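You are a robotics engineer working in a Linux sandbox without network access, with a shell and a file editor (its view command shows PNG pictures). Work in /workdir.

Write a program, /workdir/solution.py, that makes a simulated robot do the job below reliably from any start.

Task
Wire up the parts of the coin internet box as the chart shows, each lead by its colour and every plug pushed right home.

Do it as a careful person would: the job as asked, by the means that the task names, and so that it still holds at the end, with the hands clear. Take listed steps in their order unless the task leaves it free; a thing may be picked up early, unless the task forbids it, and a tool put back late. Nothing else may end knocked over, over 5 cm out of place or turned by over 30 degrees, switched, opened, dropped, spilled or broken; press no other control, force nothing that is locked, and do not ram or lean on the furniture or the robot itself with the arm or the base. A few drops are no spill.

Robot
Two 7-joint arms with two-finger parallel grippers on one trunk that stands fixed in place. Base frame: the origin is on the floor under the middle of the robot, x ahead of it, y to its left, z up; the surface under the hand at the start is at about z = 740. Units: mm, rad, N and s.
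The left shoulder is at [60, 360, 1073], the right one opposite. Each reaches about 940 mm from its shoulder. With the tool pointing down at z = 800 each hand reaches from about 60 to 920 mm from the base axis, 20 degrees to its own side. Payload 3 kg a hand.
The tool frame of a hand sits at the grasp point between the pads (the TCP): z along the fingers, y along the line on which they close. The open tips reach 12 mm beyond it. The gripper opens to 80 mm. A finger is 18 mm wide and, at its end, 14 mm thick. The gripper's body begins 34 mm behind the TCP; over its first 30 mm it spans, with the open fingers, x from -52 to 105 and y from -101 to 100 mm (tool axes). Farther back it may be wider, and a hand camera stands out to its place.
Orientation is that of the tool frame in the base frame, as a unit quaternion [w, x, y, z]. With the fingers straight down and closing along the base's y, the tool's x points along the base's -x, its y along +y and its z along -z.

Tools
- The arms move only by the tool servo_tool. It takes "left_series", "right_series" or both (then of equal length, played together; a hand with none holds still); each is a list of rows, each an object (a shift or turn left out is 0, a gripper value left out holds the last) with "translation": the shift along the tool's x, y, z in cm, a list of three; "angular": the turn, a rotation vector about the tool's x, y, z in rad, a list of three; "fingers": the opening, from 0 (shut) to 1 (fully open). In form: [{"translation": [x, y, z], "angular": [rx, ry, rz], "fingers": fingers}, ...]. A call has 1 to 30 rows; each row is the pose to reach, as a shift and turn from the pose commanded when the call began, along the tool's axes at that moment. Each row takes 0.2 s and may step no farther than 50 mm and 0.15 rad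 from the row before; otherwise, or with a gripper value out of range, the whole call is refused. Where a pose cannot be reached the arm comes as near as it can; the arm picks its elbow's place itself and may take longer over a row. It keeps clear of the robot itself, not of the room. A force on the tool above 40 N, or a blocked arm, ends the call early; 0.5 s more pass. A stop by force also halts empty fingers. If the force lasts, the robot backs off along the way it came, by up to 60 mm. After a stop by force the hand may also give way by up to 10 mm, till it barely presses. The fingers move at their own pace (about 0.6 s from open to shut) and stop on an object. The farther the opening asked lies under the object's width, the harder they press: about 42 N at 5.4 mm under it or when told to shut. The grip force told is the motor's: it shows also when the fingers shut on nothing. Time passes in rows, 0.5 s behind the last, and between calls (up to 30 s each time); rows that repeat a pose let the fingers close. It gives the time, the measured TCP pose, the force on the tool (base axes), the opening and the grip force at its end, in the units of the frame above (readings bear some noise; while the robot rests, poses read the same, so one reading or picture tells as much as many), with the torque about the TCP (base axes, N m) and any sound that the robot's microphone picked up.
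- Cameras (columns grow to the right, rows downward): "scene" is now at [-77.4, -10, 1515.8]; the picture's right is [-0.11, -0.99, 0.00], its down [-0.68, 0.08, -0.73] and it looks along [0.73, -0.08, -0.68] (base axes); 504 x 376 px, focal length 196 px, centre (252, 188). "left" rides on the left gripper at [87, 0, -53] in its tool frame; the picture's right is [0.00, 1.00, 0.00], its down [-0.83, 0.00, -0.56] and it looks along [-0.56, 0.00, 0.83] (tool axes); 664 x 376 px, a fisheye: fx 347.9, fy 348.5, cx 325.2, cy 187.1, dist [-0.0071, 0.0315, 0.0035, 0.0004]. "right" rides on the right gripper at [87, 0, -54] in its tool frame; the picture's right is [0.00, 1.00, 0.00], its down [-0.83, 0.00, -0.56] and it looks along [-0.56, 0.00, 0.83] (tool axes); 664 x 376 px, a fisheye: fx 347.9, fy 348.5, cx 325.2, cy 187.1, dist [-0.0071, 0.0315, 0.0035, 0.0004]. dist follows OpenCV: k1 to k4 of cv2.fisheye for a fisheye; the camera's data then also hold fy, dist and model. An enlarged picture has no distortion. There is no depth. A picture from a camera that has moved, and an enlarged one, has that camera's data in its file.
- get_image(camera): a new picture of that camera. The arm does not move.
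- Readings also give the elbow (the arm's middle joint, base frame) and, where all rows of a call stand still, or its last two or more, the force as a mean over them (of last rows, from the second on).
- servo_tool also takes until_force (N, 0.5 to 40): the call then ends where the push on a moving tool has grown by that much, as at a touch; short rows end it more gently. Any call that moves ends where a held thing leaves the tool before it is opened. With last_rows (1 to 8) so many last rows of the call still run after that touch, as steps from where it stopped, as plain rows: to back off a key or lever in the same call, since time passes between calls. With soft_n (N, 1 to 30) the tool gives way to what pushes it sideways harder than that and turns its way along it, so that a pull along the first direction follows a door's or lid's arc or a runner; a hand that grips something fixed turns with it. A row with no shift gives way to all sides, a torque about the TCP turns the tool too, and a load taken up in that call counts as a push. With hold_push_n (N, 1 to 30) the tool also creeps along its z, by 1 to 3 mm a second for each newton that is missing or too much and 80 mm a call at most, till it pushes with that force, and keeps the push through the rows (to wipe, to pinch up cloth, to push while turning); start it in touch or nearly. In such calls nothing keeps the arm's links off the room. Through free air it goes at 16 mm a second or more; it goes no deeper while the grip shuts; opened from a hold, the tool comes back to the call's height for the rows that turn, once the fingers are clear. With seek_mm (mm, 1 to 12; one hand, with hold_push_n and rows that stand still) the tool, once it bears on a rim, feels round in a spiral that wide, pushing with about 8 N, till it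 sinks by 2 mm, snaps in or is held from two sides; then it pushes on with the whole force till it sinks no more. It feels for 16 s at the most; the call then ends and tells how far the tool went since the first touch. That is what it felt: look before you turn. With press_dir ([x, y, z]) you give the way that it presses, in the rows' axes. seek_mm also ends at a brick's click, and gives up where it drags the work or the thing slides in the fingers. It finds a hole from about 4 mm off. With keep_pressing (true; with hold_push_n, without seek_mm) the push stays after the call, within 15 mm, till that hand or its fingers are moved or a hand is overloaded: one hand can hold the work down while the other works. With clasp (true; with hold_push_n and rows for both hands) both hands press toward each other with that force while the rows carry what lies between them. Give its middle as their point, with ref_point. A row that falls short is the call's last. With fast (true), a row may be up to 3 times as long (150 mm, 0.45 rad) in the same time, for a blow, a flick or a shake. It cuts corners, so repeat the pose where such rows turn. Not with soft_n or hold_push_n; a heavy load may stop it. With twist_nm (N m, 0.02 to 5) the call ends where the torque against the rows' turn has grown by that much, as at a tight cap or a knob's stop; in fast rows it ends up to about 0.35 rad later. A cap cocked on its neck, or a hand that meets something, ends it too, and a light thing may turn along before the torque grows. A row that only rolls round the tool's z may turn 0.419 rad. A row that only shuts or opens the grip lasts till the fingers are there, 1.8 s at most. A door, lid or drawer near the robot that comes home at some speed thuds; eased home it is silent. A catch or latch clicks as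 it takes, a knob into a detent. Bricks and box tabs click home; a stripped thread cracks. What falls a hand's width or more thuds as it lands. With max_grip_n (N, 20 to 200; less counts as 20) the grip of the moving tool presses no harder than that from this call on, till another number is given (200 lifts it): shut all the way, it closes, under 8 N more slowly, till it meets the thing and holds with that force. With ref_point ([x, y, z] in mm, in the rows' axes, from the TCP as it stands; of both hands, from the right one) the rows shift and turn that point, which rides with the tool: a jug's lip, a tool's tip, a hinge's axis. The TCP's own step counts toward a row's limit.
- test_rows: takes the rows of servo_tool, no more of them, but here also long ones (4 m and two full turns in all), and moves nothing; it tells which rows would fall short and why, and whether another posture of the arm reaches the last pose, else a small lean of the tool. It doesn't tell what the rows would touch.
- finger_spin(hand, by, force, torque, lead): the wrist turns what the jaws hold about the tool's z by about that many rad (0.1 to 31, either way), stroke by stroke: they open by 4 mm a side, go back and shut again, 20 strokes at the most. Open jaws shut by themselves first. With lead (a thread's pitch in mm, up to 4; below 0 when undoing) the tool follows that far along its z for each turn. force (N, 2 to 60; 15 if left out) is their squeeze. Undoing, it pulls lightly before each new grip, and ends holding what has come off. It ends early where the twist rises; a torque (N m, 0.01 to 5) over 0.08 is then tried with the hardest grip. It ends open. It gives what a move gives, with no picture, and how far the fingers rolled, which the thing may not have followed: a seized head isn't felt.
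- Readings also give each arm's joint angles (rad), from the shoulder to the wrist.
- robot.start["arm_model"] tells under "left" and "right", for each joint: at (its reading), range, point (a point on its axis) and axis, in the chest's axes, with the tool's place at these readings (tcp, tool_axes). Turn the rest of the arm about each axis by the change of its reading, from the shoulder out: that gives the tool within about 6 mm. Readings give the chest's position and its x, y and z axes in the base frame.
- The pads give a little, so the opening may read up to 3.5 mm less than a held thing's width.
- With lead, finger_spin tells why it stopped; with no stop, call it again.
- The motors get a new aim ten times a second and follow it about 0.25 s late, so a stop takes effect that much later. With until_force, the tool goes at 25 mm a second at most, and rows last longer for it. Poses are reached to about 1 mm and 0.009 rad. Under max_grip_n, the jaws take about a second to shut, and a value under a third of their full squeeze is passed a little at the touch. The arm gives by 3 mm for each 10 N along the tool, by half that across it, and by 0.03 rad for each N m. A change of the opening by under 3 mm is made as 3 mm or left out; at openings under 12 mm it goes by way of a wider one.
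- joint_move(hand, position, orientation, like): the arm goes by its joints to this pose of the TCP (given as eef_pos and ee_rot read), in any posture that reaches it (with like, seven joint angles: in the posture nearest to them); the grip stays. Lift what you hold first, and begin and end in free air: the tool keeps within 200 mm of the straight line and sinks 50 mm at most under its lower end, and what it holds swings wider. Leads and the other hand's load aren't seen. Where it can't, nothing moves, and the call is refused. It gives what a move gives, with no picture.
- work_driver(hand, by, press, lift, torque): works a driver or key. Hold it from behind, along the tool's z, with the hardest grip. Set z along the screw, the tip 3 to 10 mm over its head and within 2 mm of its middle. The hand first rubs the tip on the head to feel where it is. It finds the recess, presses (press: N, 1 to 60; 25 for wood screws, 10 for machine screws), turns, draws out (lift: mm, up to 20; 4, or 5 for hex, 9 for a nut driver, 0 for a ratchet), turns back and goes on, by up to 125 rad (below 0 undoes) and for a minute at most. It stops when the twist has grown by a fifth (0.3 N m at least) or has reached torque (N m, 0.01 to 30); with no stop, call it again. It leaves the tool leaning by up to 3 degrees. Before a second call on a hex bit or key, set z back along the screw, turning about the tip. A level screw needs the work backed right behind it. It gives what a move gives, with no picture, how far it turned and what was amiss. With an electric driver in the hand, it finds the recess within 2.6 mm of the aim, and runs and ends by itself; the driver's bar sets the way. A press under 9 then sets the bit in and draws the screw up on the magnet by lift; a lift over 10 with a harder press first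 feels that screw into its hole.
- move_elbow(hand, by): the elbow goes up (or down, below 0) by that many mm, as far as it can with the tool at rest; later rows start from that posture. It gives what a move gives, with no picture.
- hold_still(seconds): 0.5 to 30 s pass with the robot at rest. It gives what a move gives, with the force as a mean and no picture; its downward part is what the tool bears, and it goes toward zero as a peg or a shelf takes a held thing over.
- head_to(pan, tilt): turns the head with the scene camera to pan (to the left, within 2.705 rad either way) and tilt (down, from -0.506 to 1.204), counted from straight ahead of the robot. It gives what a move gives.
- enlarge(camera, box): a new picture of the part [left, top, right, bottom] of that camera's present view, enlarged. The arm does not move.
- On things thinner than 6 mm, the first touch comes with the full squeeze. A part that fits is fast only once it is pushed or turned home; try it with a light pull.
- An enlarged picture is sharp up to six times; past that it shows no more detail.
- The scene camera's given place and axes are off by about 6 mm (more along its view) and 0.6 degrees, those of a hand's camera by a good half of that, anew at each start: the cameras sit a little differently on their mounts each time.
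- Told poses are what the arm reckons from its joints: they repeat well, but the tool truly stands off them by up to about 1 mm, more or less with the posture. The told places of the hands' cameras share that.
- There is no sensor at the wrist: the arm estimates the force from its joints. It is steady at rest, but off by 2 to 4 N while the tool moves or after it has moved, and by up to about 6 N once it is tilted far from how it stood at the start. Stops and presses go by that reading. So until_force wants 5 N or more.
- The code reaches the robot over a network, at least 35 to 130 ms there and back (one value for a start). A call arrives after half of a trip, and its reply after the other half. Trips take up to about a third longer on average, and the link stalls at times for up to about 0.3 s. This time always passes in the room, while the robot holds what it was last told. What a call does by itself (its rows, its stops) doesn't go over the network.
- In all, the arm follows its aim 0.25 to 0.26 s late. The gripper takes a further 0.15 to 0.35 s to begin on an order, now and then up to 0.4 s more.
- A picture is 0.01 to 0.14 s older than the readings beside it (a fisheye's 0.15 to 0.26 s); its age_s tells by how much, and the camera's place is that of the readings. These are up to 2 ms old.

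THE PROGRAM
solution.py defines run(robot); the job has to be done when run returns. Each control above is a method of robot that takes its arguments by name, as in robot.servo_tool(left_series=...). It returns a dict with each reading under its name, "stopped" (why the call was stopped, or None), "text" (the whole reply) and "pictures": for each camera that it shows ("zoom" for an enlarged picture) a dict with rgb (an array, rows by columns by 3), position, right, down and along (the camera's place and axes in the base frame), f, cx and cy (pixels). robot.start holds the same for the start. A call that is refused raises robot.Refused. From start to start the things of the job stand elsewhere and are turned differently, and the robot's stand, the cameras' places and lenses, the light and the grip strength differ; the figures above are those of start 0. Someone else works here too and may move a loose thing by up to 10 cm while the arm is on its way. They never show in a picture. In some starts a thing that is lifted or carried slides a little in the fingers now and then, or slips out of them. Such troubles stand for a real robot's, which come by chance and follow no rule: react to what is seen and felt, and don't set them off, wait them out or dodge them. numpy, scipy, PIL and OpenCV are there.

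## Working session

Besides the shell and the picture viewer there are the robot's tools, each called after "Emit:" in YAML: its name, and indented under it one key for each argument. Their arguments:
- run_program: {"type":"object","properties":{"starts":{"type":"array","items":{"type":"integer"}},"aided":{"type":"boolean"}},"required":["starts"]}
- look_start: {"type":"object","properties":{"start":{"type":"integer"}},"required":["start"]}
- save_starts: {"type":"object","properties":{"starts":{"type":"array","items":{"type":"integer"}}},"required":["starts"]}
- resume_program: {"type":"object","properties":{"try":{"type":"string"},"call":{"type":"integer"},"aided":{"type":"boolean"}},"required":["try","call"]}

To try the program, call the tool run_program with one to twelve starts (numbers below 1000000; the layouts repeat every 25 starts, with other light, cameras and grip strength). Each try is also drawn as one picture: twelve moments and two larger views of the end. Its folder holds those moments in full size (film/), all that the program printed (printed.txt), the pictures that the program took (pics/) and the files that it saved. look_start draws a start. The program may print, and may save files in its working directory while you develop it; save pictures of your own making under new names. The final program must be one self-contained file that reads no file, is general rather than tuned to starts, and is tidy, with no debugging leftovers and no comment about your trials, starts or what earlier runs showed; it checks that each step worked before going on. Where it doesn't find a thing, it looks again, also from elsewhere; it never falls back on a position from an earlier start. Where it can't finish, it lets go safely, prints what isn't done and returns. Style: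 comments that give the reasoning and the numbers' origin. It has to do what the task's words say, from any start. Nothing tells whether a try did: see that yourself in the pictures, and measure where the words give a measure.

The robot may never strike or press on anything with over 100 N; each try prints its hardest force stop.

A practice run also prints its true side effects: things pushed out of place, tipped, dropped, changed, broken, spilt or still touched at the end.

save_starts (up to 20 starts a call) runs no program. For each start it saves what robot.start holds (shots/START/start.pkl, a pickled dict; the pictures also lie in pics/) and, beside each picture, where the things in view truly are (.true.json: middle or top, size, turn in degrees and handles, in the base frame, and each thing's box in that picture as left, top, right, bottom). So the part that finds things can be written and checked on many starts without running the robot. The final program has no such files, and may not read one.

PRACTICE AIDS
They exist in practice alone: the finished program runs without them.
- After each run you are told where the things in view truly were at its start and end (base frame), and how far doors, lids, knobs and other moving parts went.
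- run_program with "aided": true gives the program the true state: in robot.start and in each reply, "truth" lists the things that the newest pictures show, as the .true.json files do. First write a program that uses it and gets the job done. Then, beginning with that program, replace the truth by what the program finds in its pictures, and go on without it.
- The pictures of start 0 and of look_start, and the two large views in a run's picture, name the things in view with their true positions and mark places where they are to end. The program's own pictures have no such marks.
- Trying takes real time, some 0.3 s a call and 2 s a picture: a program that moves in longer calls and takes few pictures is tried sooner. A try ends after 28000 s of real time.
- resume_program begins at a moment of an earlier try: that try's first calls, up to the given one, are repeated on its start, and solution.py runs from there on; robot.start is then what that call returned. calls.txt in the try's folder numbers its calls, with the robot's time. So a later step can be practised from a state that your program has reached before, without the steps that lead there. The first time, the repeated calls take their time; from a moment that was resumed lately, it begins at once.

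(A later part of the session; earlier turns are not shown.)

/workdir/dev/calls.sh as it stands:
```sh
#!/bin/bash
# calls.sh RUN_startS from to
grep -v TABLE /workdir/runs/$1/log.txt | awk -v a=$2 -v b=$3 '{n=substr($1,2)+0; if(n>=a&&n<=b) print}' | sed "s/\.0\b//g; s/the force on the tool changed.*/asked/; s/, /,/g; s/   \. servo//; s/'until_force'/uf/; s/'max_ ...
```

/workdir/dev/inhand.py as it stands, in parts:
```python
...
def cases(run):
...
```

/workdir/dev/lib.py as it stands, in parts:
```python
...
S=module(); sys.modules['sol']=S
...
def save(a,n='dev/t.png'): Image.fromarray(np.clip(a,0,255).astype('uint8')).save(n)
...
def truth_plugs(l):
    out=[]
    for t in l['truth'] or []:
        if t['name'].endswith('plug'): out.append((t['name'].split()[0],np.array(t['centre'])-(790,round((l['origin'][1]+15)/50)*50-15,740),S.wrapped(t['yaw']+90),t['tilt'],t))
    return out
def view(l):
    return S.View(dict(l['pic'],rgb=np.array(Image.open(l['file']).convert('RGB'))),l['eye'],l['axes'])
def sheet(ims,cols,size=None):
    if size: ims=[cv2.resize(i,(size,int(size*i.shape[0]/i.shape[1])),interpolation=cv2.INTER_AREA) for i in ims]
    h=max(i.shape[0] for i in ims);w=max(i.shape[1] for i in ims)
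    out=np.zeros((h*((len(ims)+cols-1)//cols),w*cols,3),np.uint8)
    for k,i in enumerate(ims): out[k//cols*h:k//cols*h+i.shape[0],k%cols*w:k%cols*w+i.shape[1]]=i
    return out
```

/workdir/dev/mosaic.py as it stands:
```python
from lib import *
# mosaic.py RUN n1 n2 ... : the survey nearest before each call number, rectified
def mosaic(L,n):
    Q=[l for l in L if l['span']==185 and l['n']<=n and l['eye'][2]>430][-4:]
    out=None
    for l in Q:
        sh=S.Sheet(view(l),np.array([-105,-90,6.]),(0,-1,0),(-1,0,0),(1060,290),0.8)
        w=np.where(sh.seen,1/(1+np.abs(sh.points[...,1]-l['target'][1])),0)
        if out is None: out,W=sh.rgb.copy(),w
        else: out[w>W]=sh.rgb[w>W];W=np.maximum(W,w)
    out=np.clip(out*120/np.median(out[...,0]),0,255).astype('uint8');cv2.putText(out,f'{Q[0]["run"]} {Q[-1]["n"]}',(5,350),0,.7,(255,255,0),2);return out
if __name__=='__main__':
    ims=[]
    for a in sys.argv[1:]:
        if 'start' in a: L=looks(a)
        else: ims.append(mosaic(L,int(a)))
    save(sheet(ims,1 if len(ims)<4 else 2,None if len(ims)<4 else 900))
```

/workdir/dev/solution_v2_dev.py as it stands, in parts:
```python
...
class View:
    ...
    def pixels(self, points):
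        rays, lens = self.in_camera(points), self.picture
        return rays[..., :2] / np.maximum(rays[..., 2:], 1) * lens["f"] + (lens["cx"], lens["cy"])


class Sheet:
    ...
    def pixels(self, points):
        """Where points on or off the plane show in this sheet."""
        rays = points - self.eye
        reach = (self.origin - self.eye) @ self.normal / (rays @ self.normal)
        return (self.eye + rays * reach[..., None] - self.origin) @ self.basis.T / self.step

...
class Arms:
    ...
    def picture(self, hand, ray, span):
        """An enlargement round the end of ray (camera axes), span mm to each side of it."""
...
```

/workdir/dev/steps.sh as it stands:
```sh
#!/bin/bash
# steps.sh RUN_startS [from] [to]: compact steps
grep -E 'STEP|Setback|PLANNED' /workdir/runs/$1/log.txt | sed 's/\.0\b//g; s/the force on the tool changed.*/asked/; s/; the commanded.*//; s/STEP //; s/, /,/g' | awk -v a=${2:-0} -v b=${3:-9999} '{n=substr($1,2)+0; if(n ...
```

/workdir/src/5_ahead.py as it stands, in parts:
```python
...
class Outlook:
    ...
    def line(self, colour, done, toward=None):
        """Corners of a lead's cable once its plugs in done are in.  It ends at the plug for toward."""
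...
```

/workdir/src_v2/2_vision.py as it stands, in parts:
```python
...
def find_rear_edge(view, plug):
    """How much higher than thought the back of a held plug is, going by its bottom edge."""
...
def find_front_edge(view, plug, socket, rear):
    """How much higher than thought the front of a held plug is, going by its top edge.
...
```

```bash
cd /workdir; python3 dev/mosaic.py 017_start124 21 017_start108 158 300 400 440; dev/calls.sh 017_start108 158 163;  dev/calls.sh 017_start108 172 177; grep -E "text:" runs/017_start108/log.txt | head -2 | cut -c1-330
```

```text
[158] STEP fetch grey left [-49,17] -88 pose [-49,17,23,-5,25] o 64 c -4.6 [-144,47,23,15,25]
[160] l 7 [-137,16.8,215] F [1,2.2,2.6] o 63.6 
[161] l 8 [-50,15.8,44.2] F [-5.1,4.2,11.1] o 63.4 
[162] l 9 {uf: 7} [-50.1,16,44.5] F [-4.3,3,9.3] o 63.6 row 5 : F asked
[162] Setback: the fingers landed on something by the grey lead
[163] l 6 {uf: 12} [-58.1,15.9,76.5] F [-0.2,1.8,2.6] o 63.6 
[172] STEP fetch grey right [-50,18] -88 pose [-51,18,24,2,29] o 64 c -2.9 [-145,47,24,22,29]
[174] r 6 [-136.5,18.4,215.2] F [-0.4,0,-1.4] o 63.8 
[175] r 9 [-52.7,18.9,46] F [-9.8,-1.4,12.5] o 64.3 
[175] Setback: an arm fell short
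[176] r 5 {uf: 12} [-61.2,17.2,72.4] F [-1.2,0.1,-1.2] o 63.8 
[176] Setback: an arm fell short
[177] r 2 {uf: 12} [-70.8,17.1,85.4] F [0.5,0.5,-0.8] o 63.8 
```

View /workdir/dev/t.png

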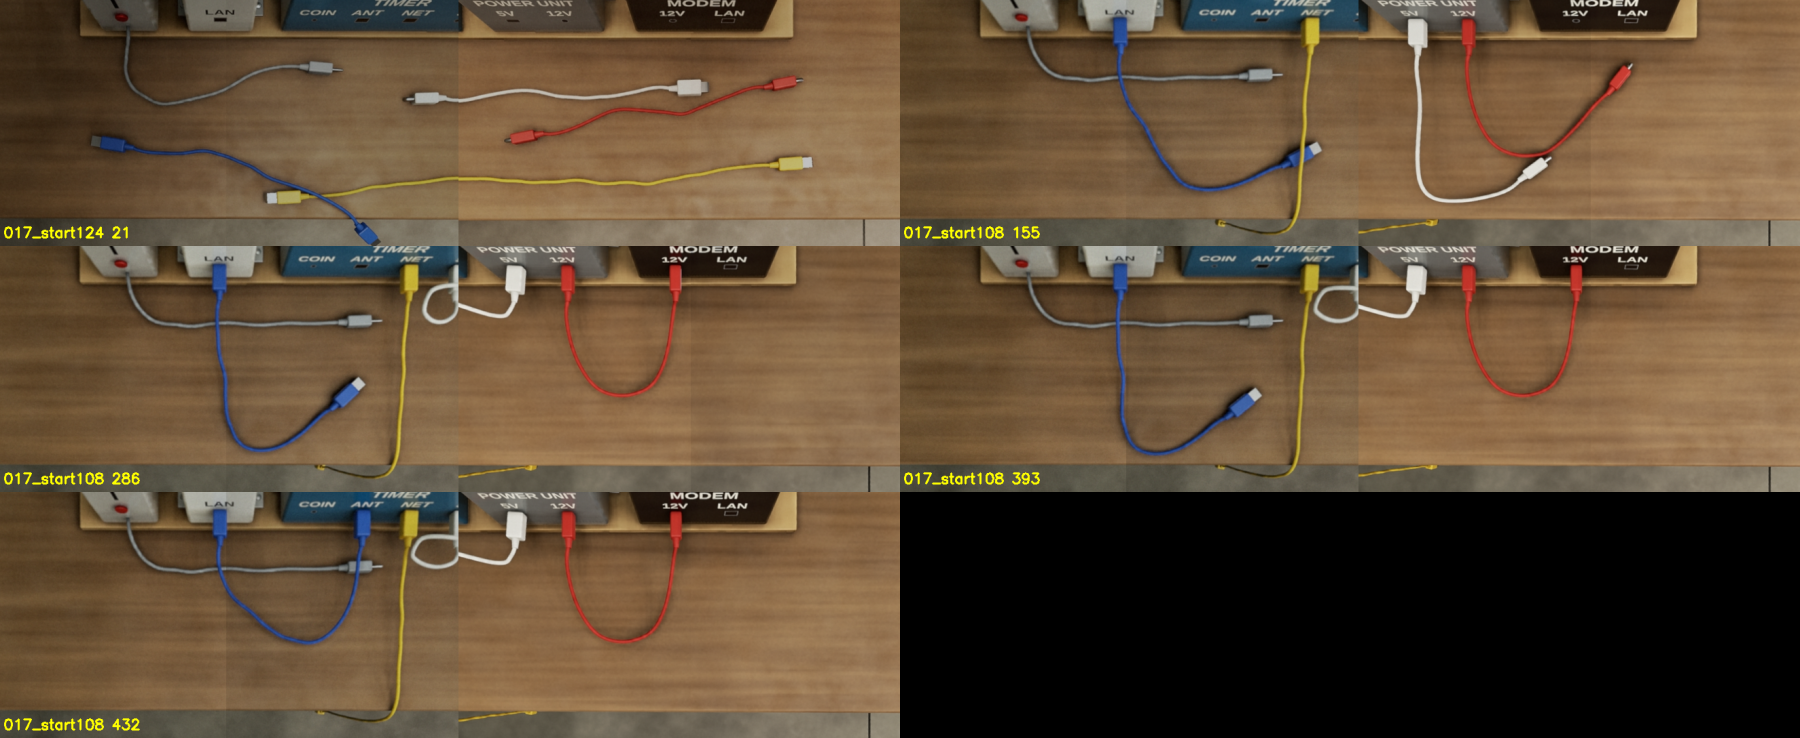

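```bash
cd /workdir; dev/steps.sh 017_start122 | cut -c1-120 | head -42
```

```text
[24] fetch red right [-30,-518] -86 pose [-30,-518,23,4,25] o 64 c -5.7 [-120,-588,23,22,25]
[42] fetch red right [-70,-291] 69 pose [-70,-291,23,-21,25] o 64 c -5.5 [-128,-288,23,-22,25]
[60] fetch blue left [-87,338] 86 pose [-88,338,23,-4,25] o 64 c -4 [-136,360,23,-22,25]
[78] fetch white right [-88,-416] -85 pose [-89,-416,23,5,25] o 64 c -3.2 [-120,-444,23,22,25]
[96] plug in white right [-119,-448] -83 pose [-119,-444,17,-83,25] o 25 c 0.8 POWER UNIT 5V
[119] plug in white left [-110,-38] 37 pose [-113,-41,17,37,25] o 28 c 0 TIMER 5V
[142] plug in red right [-119,-594] -78 pose [-120,-591,17,-78,25] o 28 c 0 MODEM 12V
[166] plug in red right [-136,-184] 56 pose [-138,-187,17,56,25] o 28 c 0 POWER UNIT 12V
[190] plug in yellow right [-180,-467] -92 pose [-180,-463,17,-92,25] o 31 c 0.3 MODEM LAN
[213] plug in blue left [-132,363] 76 pose [-135,353,18,76,31] o 31 c 0.6 ANTENNA LAN
[236] fetch blue left [-85,49] -56 pose [-85,49,23,34,25] o 64 c -3.2 [-120,36,23,34,25]
[254] fetch grey left [-44,2] -90 pose [-45,2,23,0,25] o 64 c -1.7 [-128,156,23,22,25]
[272] plug in grey left [-153,134] -89 pose [-153,138,17,-89,25] o 28 c 0 TIMER COIN
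[297] fetch blue left [-156,38] -71 pose [-160,36,24,26,33] o 64 c 2.7 [-132,35,24,29,33]
[303] Setback: stopped in row 2 (left hand): the held thing left the tool
[313] plug in yellow right [-164,93] 87 pose [-164,86,20,87,28] o 31 c 1.8 TIMER NET
[348] tug blue left [-63,-37] -119 pose [-79,48,13,-34,0] o 24 c -11.6 [-192,228,16,-58,0]
[366] tug blue left [-203,164] 0 pose [-184,173,13,26,0] o 24 c 0.8 [-104,180,16,5,0]
[384] plug in blue left [-124,150] -103 pose [-123,154,17,-103,25] o 31 c 0 TIMER ANT
[389] Setback: the grip on the blue plug reads 12.4 mm
[400] roll blue left [-123,148] -101 pose [-125,149,25,-11,33] o 64 c 0.7 [-145,54,19,22,-37]
[418] plug in blue left [-170,58] -134 pose [-167,61,17,-134,25] o 31 c 0 TIMER ANT
[423] Setback: the grip on the blue plug reads 12.4 mm
[434] roll blue left [-170,58] -133 pose [-167,56,25,-43,-37] o 64 c 0.3 [-159,57,20,12,33]
[452] plug in blue left [-144,69] -103 pose [-143,73,17,-91,25] o 37 c 0.5 TIMER ANT
[457] Setback: the grip on the blue plug reads 12.4 mm
[468] roll blue left [-144,71] -103 pose [-147,72,25,-13,33] o 64 c 0.2 [-145,54,19,22,-37]
[486] plug in blue left [-182,71] -132 pose [-179,74,17,-132,25] o 31 c 0 TIMER ANT
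[491] Setback: the grip on the blue plug reads 12.4 mm
[502] roll blue left [-181,70] -131 pose [-179,68,25,-41,-37] o 64 c 0.3 [-175,80,20,14,33]
[521] plug in blue left [-153,86] -105 pose [-152,90,17,-105,25] o 31 c 0 TIMER ANT
[526] Setback: the grip on the blue plug reads 12.4 mm
[537] roll blue left [-153,86] -106 pose [-156,87,25,-16,33] o 64 c 0.3 [-145,54,19,22,-37]
[556] roll blue right [-190,76] -131 pose [-187,73,25,-41,-37] o 64 c 2.9 [-175,68,20,14,33]
[562] Setback: stopped in row 1 (right hand): the held thing left the tool
[572] plug in blue left [-194,83] -135 pose [-191,86,17,-135,25] o 31 c 0 TIMER ANT
[577] Setback: the grip on the blue plug reads 12.4 mm
[588] roll blue left [-193,82] -135 pose [-195,84,25,-45,33] o 64 c 2.4 [-144,63,19,10,-37]
[606] roll blue left [-186,84] -128 pose [-183,82,25,-38,-37] o 64 c 4.3 [-175,79,20,17,33]
[612] Setback: stopped in row 1 (left hand): the held thing left the tool
[622] roll blue left [-188,91] -131 pose [-189,92,25,-41,33] o 64 c 6.4 [-145,52,19,14,-37]
[641] tug blue left [-184,71] -124 pose [-156,102,13,-127,0] o 24 c 0.5 [-120,108,16,-171,0]
```

```bash
cd /workdir; dev/steps.sh 017_start119 | cut -c1-120; echo; dev/steps.sh 017_start121 | cut -c1-120
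```

```text
[24] fetch white left [-30,-38] 83 pose [-32,-38,24,-7,29] o 64 c -7.3 [-177,205,24,-22,29]
[42] fetch blue left [-51,343] 79 pose [-51,343,23,-11,25] o 64 c -5.3 [-128,396,23,-22,25]
[60] plug in blue left [-124,398] 80 pose [-125,389,18,80,31] o 31 c 0.7 ANTENNA LAN
[83] fetch white right [-74,-74] -46 pose [-74,-75,23,44,25] o 64 c -5.2 [-152,-228,23,44,25]
[101] fetch yellow left [-44,124] 79 pose [-46,124,24,-4,29] o 64 c -5.9 [-193,133,24,-15,29]
[107] Setback: stopped in row 6 (left hand): the held thing left the tool
[117] fetch blue left [-149,-52] -75 pose [-149,-52,23,15,25] o 64 c -5.1 [-152,-24,23,22,25]
[135] fetch red right [-54,-448] -79 pose [-55,-448,23,11,25] o 64 c -2.9 [-120,-516,23,22,25]
[153] plug in red right [-119,-516] -74 pose [-120,-512,17,-74,25] o 28 c 0 MODEM 12V
[178] plug in red right [-119,-205] 75 pose [-120,-209,19,75,25] o 28 c 1 POWER UNIT 12V
[201] plug in white right [-152,-231] -58 pose [-155,-228,17,-58,25] o 33 c 0 POWER UNIT 5V
[230] plug in yellow right [-156,-458] -100 pose [-155,-454,17,-100,25] o 31 c 0.3 MODEM LAN
[253] fetch yellow left [-51,101] 80 pose [-51,101,23,-10,25] o 64 c -2.6 [-184,96,23,-22,25]
[276] fetch grey left [-72,29] -92 pose [-72,29,23,-2,25] o 64 c -5.5 [-144,48,23,22,25]
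[299] plug in grey left [-142,48] -100 pose [-141,52,17,-100,25] o 28 c 0 TIMER COIN
[327] plug in blue left [-152,-43] -78 pose [-154,-39,19,-66,25] o 37 c 2 TIMER ANT
[333] Setback: the blue plug slipped
[347] plug in white right [-184,26] 97 pose [-183,22,19,109,25] o 34 c 2 TIMER 5V
[370] fetch blue right [-150,-45] -72 pose [-150,-45,23,18,25] o 64 c -2.9 [-144,-12,23,22,25]
[388] fetch blue left [-140,-12] -58 pose [-141,-12,23,32,25] o 64 c 0 [-152,12,23,32,25]
[406] fetch blue left [-154,12] -56 pose [-154,12,23,34,25] o 64 c 0.2 [-128,12,23,34,25]
[426] fetch blue left [-130,8] -49 pose [-130,8,23,41,25] o 64 c 0.3 [-144,-12,23,41,25]
[444] fetch blue right [-143,-16] -58 pose [-143,-16,23,32,25] o 64 c 2 [-144,12,23,32,25]
[464] PLANNED tug yellow right [-29,33] 84 pose [-162,-154,13,62,0] o 24 c 4.9 [-184,-180,16,50,0]
[464] Setback: from near by,the yellow lead can't be gripped as planned
[472] fetch blue right [-140,13] -49 pose [-141,13,23,41,25] o 64 c 4.3 [-144,-12,23,41,25]
[490] fetch blue left [-145,-11] -56 pose [-145,-11,23,-146,25] o 64 c 5.5 [-160,12,23,-146,25]
[508] fetch blue left [-167,7] -59 pose [-167,7,23,31,25] o 64 c 0.2 [-144,24,23,31,25]
[526] tug yellow right [-29,35] 84 pose [-172,-184,13,82,0] o 24 c 7.6 [-168,-228,16,95,0]
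[544] fetch yellow left [-55,25] 87 pose [-56,25,23,-3,25] o 64 c -2.9 [-120,84,23,-22,25]
[562] plug in yellow right [-114,79] 104 pose [-114,75,17,92,25] o 37 c 0.5 TIMER NET
[585] plug in blue left [-146,22] -51 pose [-148,25,17,-51,25] o 31 c 0 TIMER ANT

[24] fetch blue right [-36,62] -83 pose [-36,61,23,7,25] o 64 c -18.3 [-160,-240,23,22,25]
[44] fetch white right [-64,-388] -83 pose [-64,-388,23,7,25] o 64 c -8.9 [-168,-480,23,22,25]
[62] fetch red right [-35,-489] -88 pose [-36,-489,23,2,25] o 64 c -3.3 [-120,-540,23,22,25]
[80] plug in red right [-120,-540] -76 pose [-121,-536,17,-76,25] o 28 c 0 MODEM 12V
[105] plug in red right [-66,-201] 27 pose [-70,-203,17,27,25] o 28 c 0 POWER UNIT 12V
[128] plug in white right [-172,-478] -75 pose [-173,-475,17,-75,25] o 33 c 0 POWER UNIT 5V
[151] Setback: the white plug did not latch in POWER UNIT 5V
[165] plug in yellow right [-161,183] 88 pose [-161,179,17,88,25] o 31 c 0 TIMER NET
[171] Setback: stopped in row 5 (right hand): the held thing left the tool
[182] tug blue right [-151,-240] -100 pose [-138,-175,13,83,0] o 24 c -0.1 [-136,-60,16,89,0]
[200] plug in white right [-193,-437] -98 pose [-192,-433,17,-98,25] o 33 c 0 POWER UNIT 5V
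[205] Setback: the grip on the white plug reads 11.4 mm
[221] fetch blue left [-78,172] 106 pose [-78,172,23,16,25] o 64 c -5.8 [-120,132,23,-22,25]
[239] fetch yellow left [-154,191] 80 pose [-154,191,23,-10,25] o 64 c -7.9 [-128,408,23,-22,25]
[245] Setback: stopped in row 4 (left hand): the held thing left the tool
[255] plug in grey right [-196,-454] -90 pose [-196,-450,17,-90,25] o 28 c 0 TIMER COIN
[278] Setback: the grey plug did not latch in TIMER COIN
[292] tug yellow right [-77,-360] -52 pose [-102,-326,13,-57,0] o 14 c -11.9 [-192,-204,16,-53,0]
[298] Setback: stopped in row 8 (right hand): asked
[304] Setback: stopped in row 1 (right hand): asked
[306] Setback: stopped in row 1 (right hand): the force on the tool passed its limit at 48 N (the readings are from afte
[316] fetch yellow left [-158,205] 77 pose [-159,205,23,-13,25] o 64 c -9.2 [-184,420,23,-22,25]
[337] plug in white right [-203,-375] -57 pose [-205,-372,17,-57,25] o 33 c 0 POWER UNIT 5V
[360] fetch blue right [-176,-169] -72 pose [-176,-169,23,18,25] o 64 c 0.4 [-128,-168,23,22,25]
[378] plug in blue right [-122,-166] -61 pose [-124,-163,17,-61,25] o 31 c 0 TIMER ANT
[401] plug in yellow left [-178,417] 78 pose [-179,413,17,78,25] o 31 c 0.6 TIMER NET
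[425] plug in white right [-208,-20] 96 pose [-208,-24,17,96,25] o 28 c 0 TIMER 5V
[448] plug in yellow right [-186,-164] -17 pose [-190,-163,17,-17,25] o 31 c 0 MODEM LAN
[471] plug in grey left [-158,36] -106 pose [-157,40,19,-106,25] o 28 c 1.6 TIMER COIN
[494] plug in blue left [-115,182] 62 pose [-120,173,18,62,31] o 31 c 0.8 ANTENNA LAN
```

```bash
cd /workdir; for s in 105 117 110 113 123 118 124; do echo "== $s"; dev/steps.sh 017_start$s | sed -E 's/ pose.* c / c /' | cut -c1-110 | awk '/plug in/{printf "%s %s%s>%s%s; ",$1,substr($4,1,1),$6,$(NF-1),$NF; next} {print}'; echo; done
```

```text
== 105
[24] fetch white right [-97,-336] -105 c -7.6 [-128,-468,23,22,25]
[44] w[-127,-470]>UNIT5V; [67] fetch yellow right [-25,-510] -46 c -3.1 [-120,-612,23,44,25]
[85] r[-133,-96]>UNIT12V; [108] w[-104,-172]>TIMER5V; [113] Setback: the grip on the white plug reads 15.2 mm
[124] fetch grey left [-99,21] -89 c -2.8 [-120,35,23,15,25]
[142] fetch blue left [-19,150] 92 c -2.2 [-130,193,24,-22,33]
[161] r[-168,-431]>MODEM12V; [185] y[-112,-612]>MODEMLAN; [208] fetch blue left [-117,196] 92 c -2.9 [-145,193,24,-22,29]
[226] w[-122,-161]>TIMER5V; [251] fetch blue left [-132,-128] -97 c -0.8 [-161,-193,24,22,29]
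[270] g[-119,34]>TIMERCOIN; [294] fetch yellow right [-104,-8] 150 c -4.9 [-128,-0,23,5,25]
[312] b[-151,-194]>TIMERANT; [336] y[-122,-7]>TIMERNET; [360] b[-165,222]>ANTENNALAN; 
== 117
[24] fetch red right [-53,-513] -77 c -5.6 [-120,-540,23,22,25]
[42] fetch yellow right [-13,-505] -81 c -5.9 [-160,-600,23,22,25]
[60] y[-95,-23]>TIMERNET; [83] w[-90,-390]>UNIT5V; [107] w[-92,-75]>TIMER5V; [130] Setback: the white plug did not latch in TIMER 5V
[144] b[-187,-57]>TIMERANT; [167] r[-128,-234]>UNIT12V; [190] fetch grey left [-66,75] -94 c -2.8 [-160,72,23,22,25]
[208] g[-150,78]>TIMERCOIN; [234] r[-136,-477]>MODEM12V; [257] b[-176,272]>ANTENNALAN; [280] y[-155,-528]>MODEMLAN; [303] tug white right [-96,-74] 33 c -1.1 [-56,-228,16,-11,0]
[321] tug white right [-82,-82] 62 c 4.7 [-72,-228,16,-23,0]
[339] w[-80,-110]>TIMER5V; 
== 110
[24] fetch blue left [-44,172] 102 c -12.1 [-120,300,23,-22,25]
[42] fetch white right [-36,-280] -84 c -6.4 [-184,-420,23,22,25]
[62] fetch blue right [-43,-16] -71 c -4.4 [-144,-276,23,22,25]
[82] fetch grey left [-94,50] -96 c -2.3 [-120,108,23,22,25]
[100] g[-123,102]>TIMERCOIN; [123] b[-143,-276]>TIMERANT; [148] r[-120,-499]>MODEM12V; [172] y[-196,-466]>MODEMLAN; [197] b[-117,202]>ANTENNALAN; [220] y[-178,91]>TIMERNET; [243] r[-114,-162]>UNIT12V; [266] w[-181,-426]>UNIT5V; [290] w[-88,-77]>TIMER5V; 
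== 113
[24] fetch white left [-83,-38] 93 c -7.3 [-168,156,23,-22,25]
[42] r[-131,-418]>MODEM12V; [66] fetch yellow right [-52,-448] -100 c -3 [-120,-444,23,22,25]
[84] b[-119,365]>ANTENNALAN; [110] fetch blue left [-101,-18] -39 c -14.1 [-128,-0,23,51,25]
[128] fetch yellow left [-45,136] 90 c -2.4 [-120,109,23,-15,25]
[131] Setback: an arm fell short
[132] Setback: an arm fell short
[142] r[-122,-114]>UNIT12V; [166] Setback: the red plug did not latch in POWER UNIT 12V
[180] fetch yellow right [-107,-447] -83 c -9.2 [-120,-612,23,22,25]
[198] fetch grey left [-55,70] -86 c -4.3 [-128,96,23,22,25]
[216] g[-128,94]>TIMERCOIN; [241] b[-128,-48]>TIMERANT; [264] y[-110,-614]>MODEMLAN; [289] fetch white right [-129,-172] -160 c -0.5 [-160,-360,23,-15,25]
[295] Setback: stopped in row 3 (right hand): the held thing left the tool
[305] r[-119,-118]>UNIT12V; [328] fetch white left [-70,-74] 121 c -6.7 [-160,120,23,-22,25]
[346] w[-103,-172]>UNIT5V; [369] w[-181,26]>TIMER5V; [394] tug yellow right [-43,-25] 65 c 4.2 [-192,-444,16,79,0]
[412] y[-141,-241]>TIMERNET; 
== 123
[24] fetch yellow left [-39,14] 83 c -13.7 [-152,12,23,-22,25]
[42] fetch red right [-41,-157] 80 c -8.6 [-176,-108,23,-22,25]
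[60] g[-100,60]>TIMERCOIN; [83] b[-101,-45]>TIMERANT; [109] b[-115,274]>ANTENNALAN; [132] fetch white right [-26,-376] -92 c -2.2 [-145,-457,24,22,29]
[150] w[-144,-458]>UNIT5V; [174] r[-106,-403]>MODEM12V; [200] w[-47,-119]>TIMER5V; [222] r[-177,-133]>UNIT12V; [246] y[-117,-569]>MODEMLAN; [269] y[-145,42]>TIMERNET; 
== 118
[24] fetch blue right [-24,-71] -82 c -15.8 [-130,-253,24,22,33]
[44] fetch white right [-23,-391] -80 c -9.6 [-178,-457,24,22,33]
[62] fetch red right [-44,-449] -94 c -5.9 [-128,-528,23,22,25]
[82] fetch blue left [-71,65] 70 c -5.1 [-120,132,23,-22,25]
[100] r[-128,-529]>MODEM12V; [124] r[-58,-219]>UNIT12V; [148] w[-174,-462]>UNIT5V; [171] fetch grey left [-86,70] -98 c -3.7 [-184,84,23,22,25]
[189] fetch white right [-60,-134] 63 c -2.6 [-112,-84,23,-27,25]
[207] b[-114,134]>ANTENNALAN; [231] g[-172,91]>TIMERCOIN; [264] fetch white left [-93,-13] 56 c -2.3 [-168,13,23,-27,25]
[283] b[-120,-88]>TIMERANT; [306] w[-185,2]>TIMER5V; [329] y[-148,216]>TIMERNET; [352] y[-145,-468]>MODEMLAN; 
== 124
[24] tug blue left [-220,21] 0 c 3.3 [-128,324,16,-101,0]
[47] fetch white left [-76,-61] 93 c -7.2 [-160,192,23,-22,25]
[65] r[-121,-178]>UNIT12V; [89] r[-73,-464]>MODEM12V; [117] y[-154,-490]>MODEMLAN; [145] w[-125,-108]>UNIT5V; [173] fetch grey left [-41,64] -96 c -2.9 [-120,96,23,22,25]
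[196] g[-118,93]>TIMERCOIN; [225] w[-168,45]>TIMER5V; [253] y[-192,92]>TIMERNET; 
```

```bash
cd /workdir; for d in runs/017_start*; do grep -E "hole" $d/log.txt | awk -v d=${d: -3} '{ if ($NF+0!=0) print d, $0}' ; done | cut -c1-110; echo; dev/calls.sh 017_start117 107 131; dev/calls.sh 017_start113 147 166;  dev/calls.sh 017_start121 133 151
```

```text
113 [158] hole [ 0.1 -5.4] home -22.2 hold [-0.7 -0.  13.5] droop 7.9
119 [354] hole [-0.4 -4.3] home -20.1 hold [ 2.1 -0.  13.9] droop 10.9
121 [135] hole [-0.  -2.4] home -18.9 hold [ 1.2  0.  12.1] droop 3.7
121 [144] hole [-0.  -5.4] home -19.5 hold [ 1.2  0.  12.1] droop 10.6
121 [478] hole [ 0.  -0.8] home -19.1 hold [ 2.1  0.  13.9] droop 3.7

[107] STEP plug in white right [-92,-75] 34 pose [-95,-77,19,34,25] o 28 c 1.2 TIMER 5V
[109] r 9 [-137.4,-77.4,215.2] F [1.7,0.2,0.2] o 27.6 
[110] r 6 [-94.8,-76.3,34.4] F [0.7,1.6,1.5] o 27.6 
[111] r 8 {uf: 7} [-94.6,-77.7,19.9] F [1.1,1.1,1.4] o 27.6 
[112] r 1 {mg: 200} [-94.6,-77.7,19.8] F [1.1,1.1,1.4] o 11.3 
[113] r 15 {uf: 12} [-36.1,-78.6,40.6] F [0.3,0.5,0.1] o 11.3 
[114] hole [ 0.1 -4.7] home -18.3 hold [ 2.1 -0. 13.9] droop 0
[115] r 1 [-36.1,-77.6,51.7] F [0.5,1,-0.3] o 11.3 
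[116] r 15 {uf: 9} [-27.3,-78.1,51.5] F [-0.1,0.4,0.6] o 11.3 row 9 : F asked
[117] r 27 {uf: 18} [-27.2,-77.6,51.6] F [-1.1,1.3,0.2] o 11.3 row 10 : F asked
[118] r 30 {uf: 27} [-26.8,-77.3,52.2] F [-0.8,1.8,0.1] o 11.3 row 15 : F asked
[119] r 30 {uf: 33} [-13,-76.9,52.7] F [-3.8,0.6,2.7] o 11.3 row 30 : F passed its limit at 54 N (the readings are fro
[120] r 2 [-13.4,-78,51.5] F [-0.2,1.3,0.6] o 11.3 
[121] r 12 {uf: 35} [-36,-77.9,51.2] F [1.9,1.6,0.4] o 11.3 
[122] r 4 {uf: 12} [-35.8,-77.8,40.2] F [0.6,1.6,1] o 11.3 
[123] hole [0. 1.2] home -18.3 hold [ 2.1 -0. 13.9] droop 0
[124] r 2 [-35.8,-77.8,57.1] F [0.3,0.5,-1.3] o 11.3 
[125] r 15 {uf: 9} [-14.7,-78.1,57.3] F [0,0.3,-0.1] o 11.3 
[126] r 8 {uf: 18} [-13.1,-77.6,57.5] F [-12.4,-1.2,3.9] o 11.3 
[127] r 4 {uf: 27} [-13.1,-77.6,57.6] F [-22.6,-4.1,6.2] o 11.3 
[128] r 3 {uf: 33} [-13,-77.6,57.6] F [-28.8,-4.8,7] o 11.3 
[129] r 2 [-13.2,-77.7,57.5] F [-0.5,0.9,1.7] o 11.3 
[130] r 12 {uf: 35} [-36.2,-78.3,57.7] F [0.4,0.7,-0.3] o 11.3 
[130] Setback: the white plug did not latch in TIMER 5V
[131] r 10 {uf: 18} [-95.3,-77.1,34.3] F [-0.4,0.9,1.6] o 11.3 
[147] r 1 {mg: 200} [-122.6,-121.2,17.4] F [0.2,0,-1.4] o 11 
[148] r 22 {uf: 12} [-40.1,-238.4,38.5] F [-2.2,0.2,0.7] o 11.3 
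[149] hole [ 0.1 -4.6] home -21.3 hold [-0.7 -0. 13.5] droop 0
[150] r 1 [-39.7,-238.3,49.7] F [-1.1,-0.4,0.2] o 11.3 
[151] r 15 {uf: 9} [-31.1,-237.8,50.2] F [-3.8,0.6,-0.8] o 11 row 8 : F asked
[152] r 28 {uf: 18} [-31,-237.5,50.2] F [-4.3,2.1,-0.7] o 11 row 10 : F asked
[153] r 30 {uf: 27} [-30.8,-237,50.1] F [-7,1.2,0.5] o 11 row 13 : F asked
[154] r 30 {uf: 33} [-30.8,-237.4,50.8] F [-7.6,0.6,2.8] o 11 row 15 : F asked
[155] r 2 [-31,-237.9,50.3] F [-2.2,0.2,0.6] o 11 
[156] r 5 {uf: 35} [-38.5,-238.1,49.6] F [-1.4,-0.9,0.6] o 11 
[157] r 4 {uf: 12} [-39.1,-237.9,38.7] F [-2.7,0.2,-0.1] o 11 
[158] hole [ 0.1 -5.4] home -22.2 hold [-0.7 -0. 13.5] droop 7.9
[159] r 2 [-38.5,-237.7,48.9] F [-1.2,0.9,-0.5] o 11 
[160] r 14 {uf: 9} [-29.5,-237.7,49.4] F [-1.6,1,-0.6] o 11 row 10 : F asked
[161] r 24 {uf: 18} [-29.4,-237.7,49.5] F [-3.7,0.4,-1] o 11 row 10 : F asked
[162] r 5 {'hold_push_n': 14,'seek_mm': 5} [-28.5,-239.3,51] F [-2.5,0.3,-0.3] o 11.3 row 5 : it sank and bears again,or is held f
[163] r 27 {uf: 27} [-27.3,-238.8,51.1] F [-1.8,-0.1,-0.2] o 11 row 14 : F asked
[164] r 28 {uf: 33} [-25.9,-238.7,51] F [-6.3,0.6,4] o 11 row 18 : F asked
[165] r 2 [-26.1,-238.7,50.5] F [-1.3,2.5,-0.2] o 11 
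[166] r 7 {uf: 35} [-38.4,-239.5,50.5] F [-2,0.1,-1.6] o 11 
[166] Setback: the red plug did not latch in POWER UNIT 12V
[133] r 1 {mg: 200} [-173.5,-474.9,17.9] F [-0.3,0.3,2.1] o 16.3 
[134] r 21 {uf: 12} [-35.6,-182.5,38] F [0.7,1.4,-1.8] o 16.3 
[135] hole [-0. -2.4] home -18.9 hold [ 1.2 0. 12.1] droop 3.7
[136] r 2 [-35.1,-182.3,51.9] F [1.4,2,-2.5] o 16.3 
[137] r 14 {uf: 9} [-28.6,-183,52] F [0,2.3,0] o 16.3 row 7 : F asked
[138] r 28 {uf: 18} [-28.4,-182.2,52.1] F [-2.6,1.3,-1.8] o 16.3 row 10 : F asked
[139] r 30 {uf: 27} [-28.2,-182.7,52] F [-4,2.5,2.2] o 16.3 row 14 : F asked
[140] r 30 {uf: 33} [-14.7,-181.4,53.2] F [-0.2,3,-0.8] o 16.3 row 26 : F passed its limit at 40 N (the readings are fro
[141] r 2 [-14.7,-182.4,52.6] F [0.2,1.9,-0.9] o 16.3 
[142] r 11 {uf: 35} [-34.9,-181.4,52.3] F [1.5,2.5,-0.3] o 16.3 
[143] r 5 {uf: 12} [-35.3,-182.2,38.5] F [1.2,4,0.2] o 16.3 
[144] hole [-0. -5.4] home -19.5 hold [ 1.2 0. 12.1] droop 10.6
[145] r 3 [-35.4,-182.3,49.4] F [0.9,1.4,0.6] o 16.3 
[146] r 14 {uf: 9} [-16.8,-182.2,49.3] F [-0.9,1,-1.1] o 16.3 row 14 : F asked
[147] r 10 {uf: 18} [-16.9,-182,48.8] F [0.7,1.9,0.4] o 16.3 row 10 : F asked
[148] r 14 {uf: 27} [-13.8,-181.6,49.9] F [-21.3,1.7,5.9] o 16.3 
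[149] r 3 {uf: 33} [-13.8,-181.6,49.8] F [-27.7,0.8,7.6] o 16.3 
[150] r 2 [-14.1,-181.7,48.7] F [-1.2,1.5,0.1] o 16.3 
[151] r 11 {uf: 35} [-34.5,-181.9,49] F [1,2.8,-1.2] o 16.3 
[151] Setback: the white plug did not latch in POWER UNIT 5V
```

```bash
cd /workdir; cat dev/inhand.py; cat dev/t_hold.py
```

```text
from lib import *
# inhand.py run:n ... : the aiming pictures, with the model plug drawn (green) and the found edge (red)
def cases(run):
    out=[];step=None;L={l['n']:l for l in looks(run) if l['span']==26}
    for t in open(f'runs/{run}/log.txt'):
        if 'STEP' in t: step=t
        m=re.search(r'^\[(\d+)\] hole \[ *(\S+) +(\S+) *\] home (\S+) hold \[(.*)\]',t)
        if m and int(m[1]) in L:
            s=[k for k in S.SOCKETS if step.strip().endswith(k.name)][0];l=L[int(m[1])];hold=np.array(m[5].split(),float)
            out.append(dict(l=l,s=s,n=int(m[1]),z=float(m[3]),plug=S.Plug(s.colour,s.kind,l['tool'][0]+l['tool'][1]@hold,0.)))
    return out
def draw(c,rise=None):
    v=view(c['l']);im=v.picture['rgb'].copy();k=c['s'].kind;p=c['plug'].place
    im=np.clip(im*(1.3),0,255).astype('uint8')
    for dz,col in ((0,(0,255,0)),(-c['z'] if rise is None else rise,(255,0,0))):
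        P=v.pixels(p+np.array([[13.5,-k.width/2-3,k.height/2+dz],[13.5,-k.width/2+1,k.height/2+dz]])).astype(int);cv2.line(im,tuple(P[0]),tuple(P[1]),col,2)
    cv2.putText(im,f"{c['l']['run']}:{c['n']} {c['z']}",(90,130),0,.8,(255,255,0),2)
    return im[100:640,80:580]
if __name__=='__main__':
    ims=[]
    for a in sys.argv[1:]:
        r,n=a.split(':');r=r.replace('s','_start');ims+=[draw(c) for c in cases(r) if c['n']==int(n)]
    save(sheet(ims,6,300))
from inhand import *
C=pickle.load(open('/tmp/inhand.pkl','rb'));R=[]
for c in C:
    v=view(c['l']);r=S.find_rear_edge(v,c['plug']);f=S.find_front_edge(v,c['plug'],c['s'],r)
    th=np.radians(90-c['t'][3]);d=c['t'][1]-c['plug'].place;dz=d[2]+(c['s'].kind.tip-10)/2*np.sin(th)
    R.append((r,f,dz+14*np.sin(th),dz-14*np.sin(th),np.degrees(np.arctan((r-f)/28)),np.degrees(th)))
R=np.array(R)
for n,e in (('rear',R[:,0]-R[:,2]),('front',R[:,1]-R[:,3]),('tilt',R[:,4]-R[:,5])): print(n,np.percentile(e,[2,10,50,90,98]).round(1))
bad=[k for k,r in enumerate(R) if abs(r[4]-r[5]-np.median(R[:,4]-R[:,5]))>3.5 or r[5]>4]
for k in bad[:30]: print(C[k]['l']['run'],C[k]['n'],C[k]['s'].name,R[k].round(1))
```

```bash
cd /workdir; cat > dev/inhand2.py <<'EOF'
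from inhand import *
def tr(c):
    T=[t for t in truth_plugs(c['l']) if t[0]==c['s'].colour]
    return min(T,key=lambda t:np.linalg.norm(t[1]-c['plug'].place)) if T else None
def draw2(c):
    v=view(c['l']);im=np.clip(v.picture['rgb']*1.3,0,255).astype('uint8');k=c['s'].kind;p=c['plug'].place
    r=S.find_rear_edge(v,c['plug']);f=S.find_front_edge(v,c['plug'],c['s'],r);t=tr(c)
    th=np.radians(90-t[3]);dz=(t[1]-p)[2]+(k.tip-10)/2*np.sin(th)
    for z,col,x0,zz in ((f,(255,0,0),13.5,k.height/2),(r,(255,0,255),-13.7,-k.height/2+.8)):
        P=v.pixels(p+np.array([[x0,-k.width/2-3,zz+z],[x0,-k.width/2+1,zz+z]])).astype(int);cv2.line(im,tuple(P[0]),tuple(P[1]),col,2)
    cv2.putText(im,f"{c['l']['run'][9:]}:{c['n']} r{r:.1f} f{f:.1f}",(90,130),0,.9,(255,255,0),2)
    cv2.putText(im,f"true dz{dz:.1f} tilt{90-t[3]:.0f} dx{(t[1]-p)[0]-(k.tip-10)/2:.1f}",(90,165),0,.9,(255,255,0),2)
    return im[100:640,80:580]
if __name__=='__main__':
    ims=[]
    for a in sys.argv[1:]:
        r,n=a.split(':');r=r.replace('s','_start');ims+=[draw2(c) for c in cases(r) if c['n']==int(n)]
    save(sheet(ims,4,400))
EOF
python3 dev/inhand2.py 017s117:114 017s117:123 017s113:149 017s113:158 017s121:135 017s121:144 017s119:354 017s121:478
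```

```text
(no output)
```

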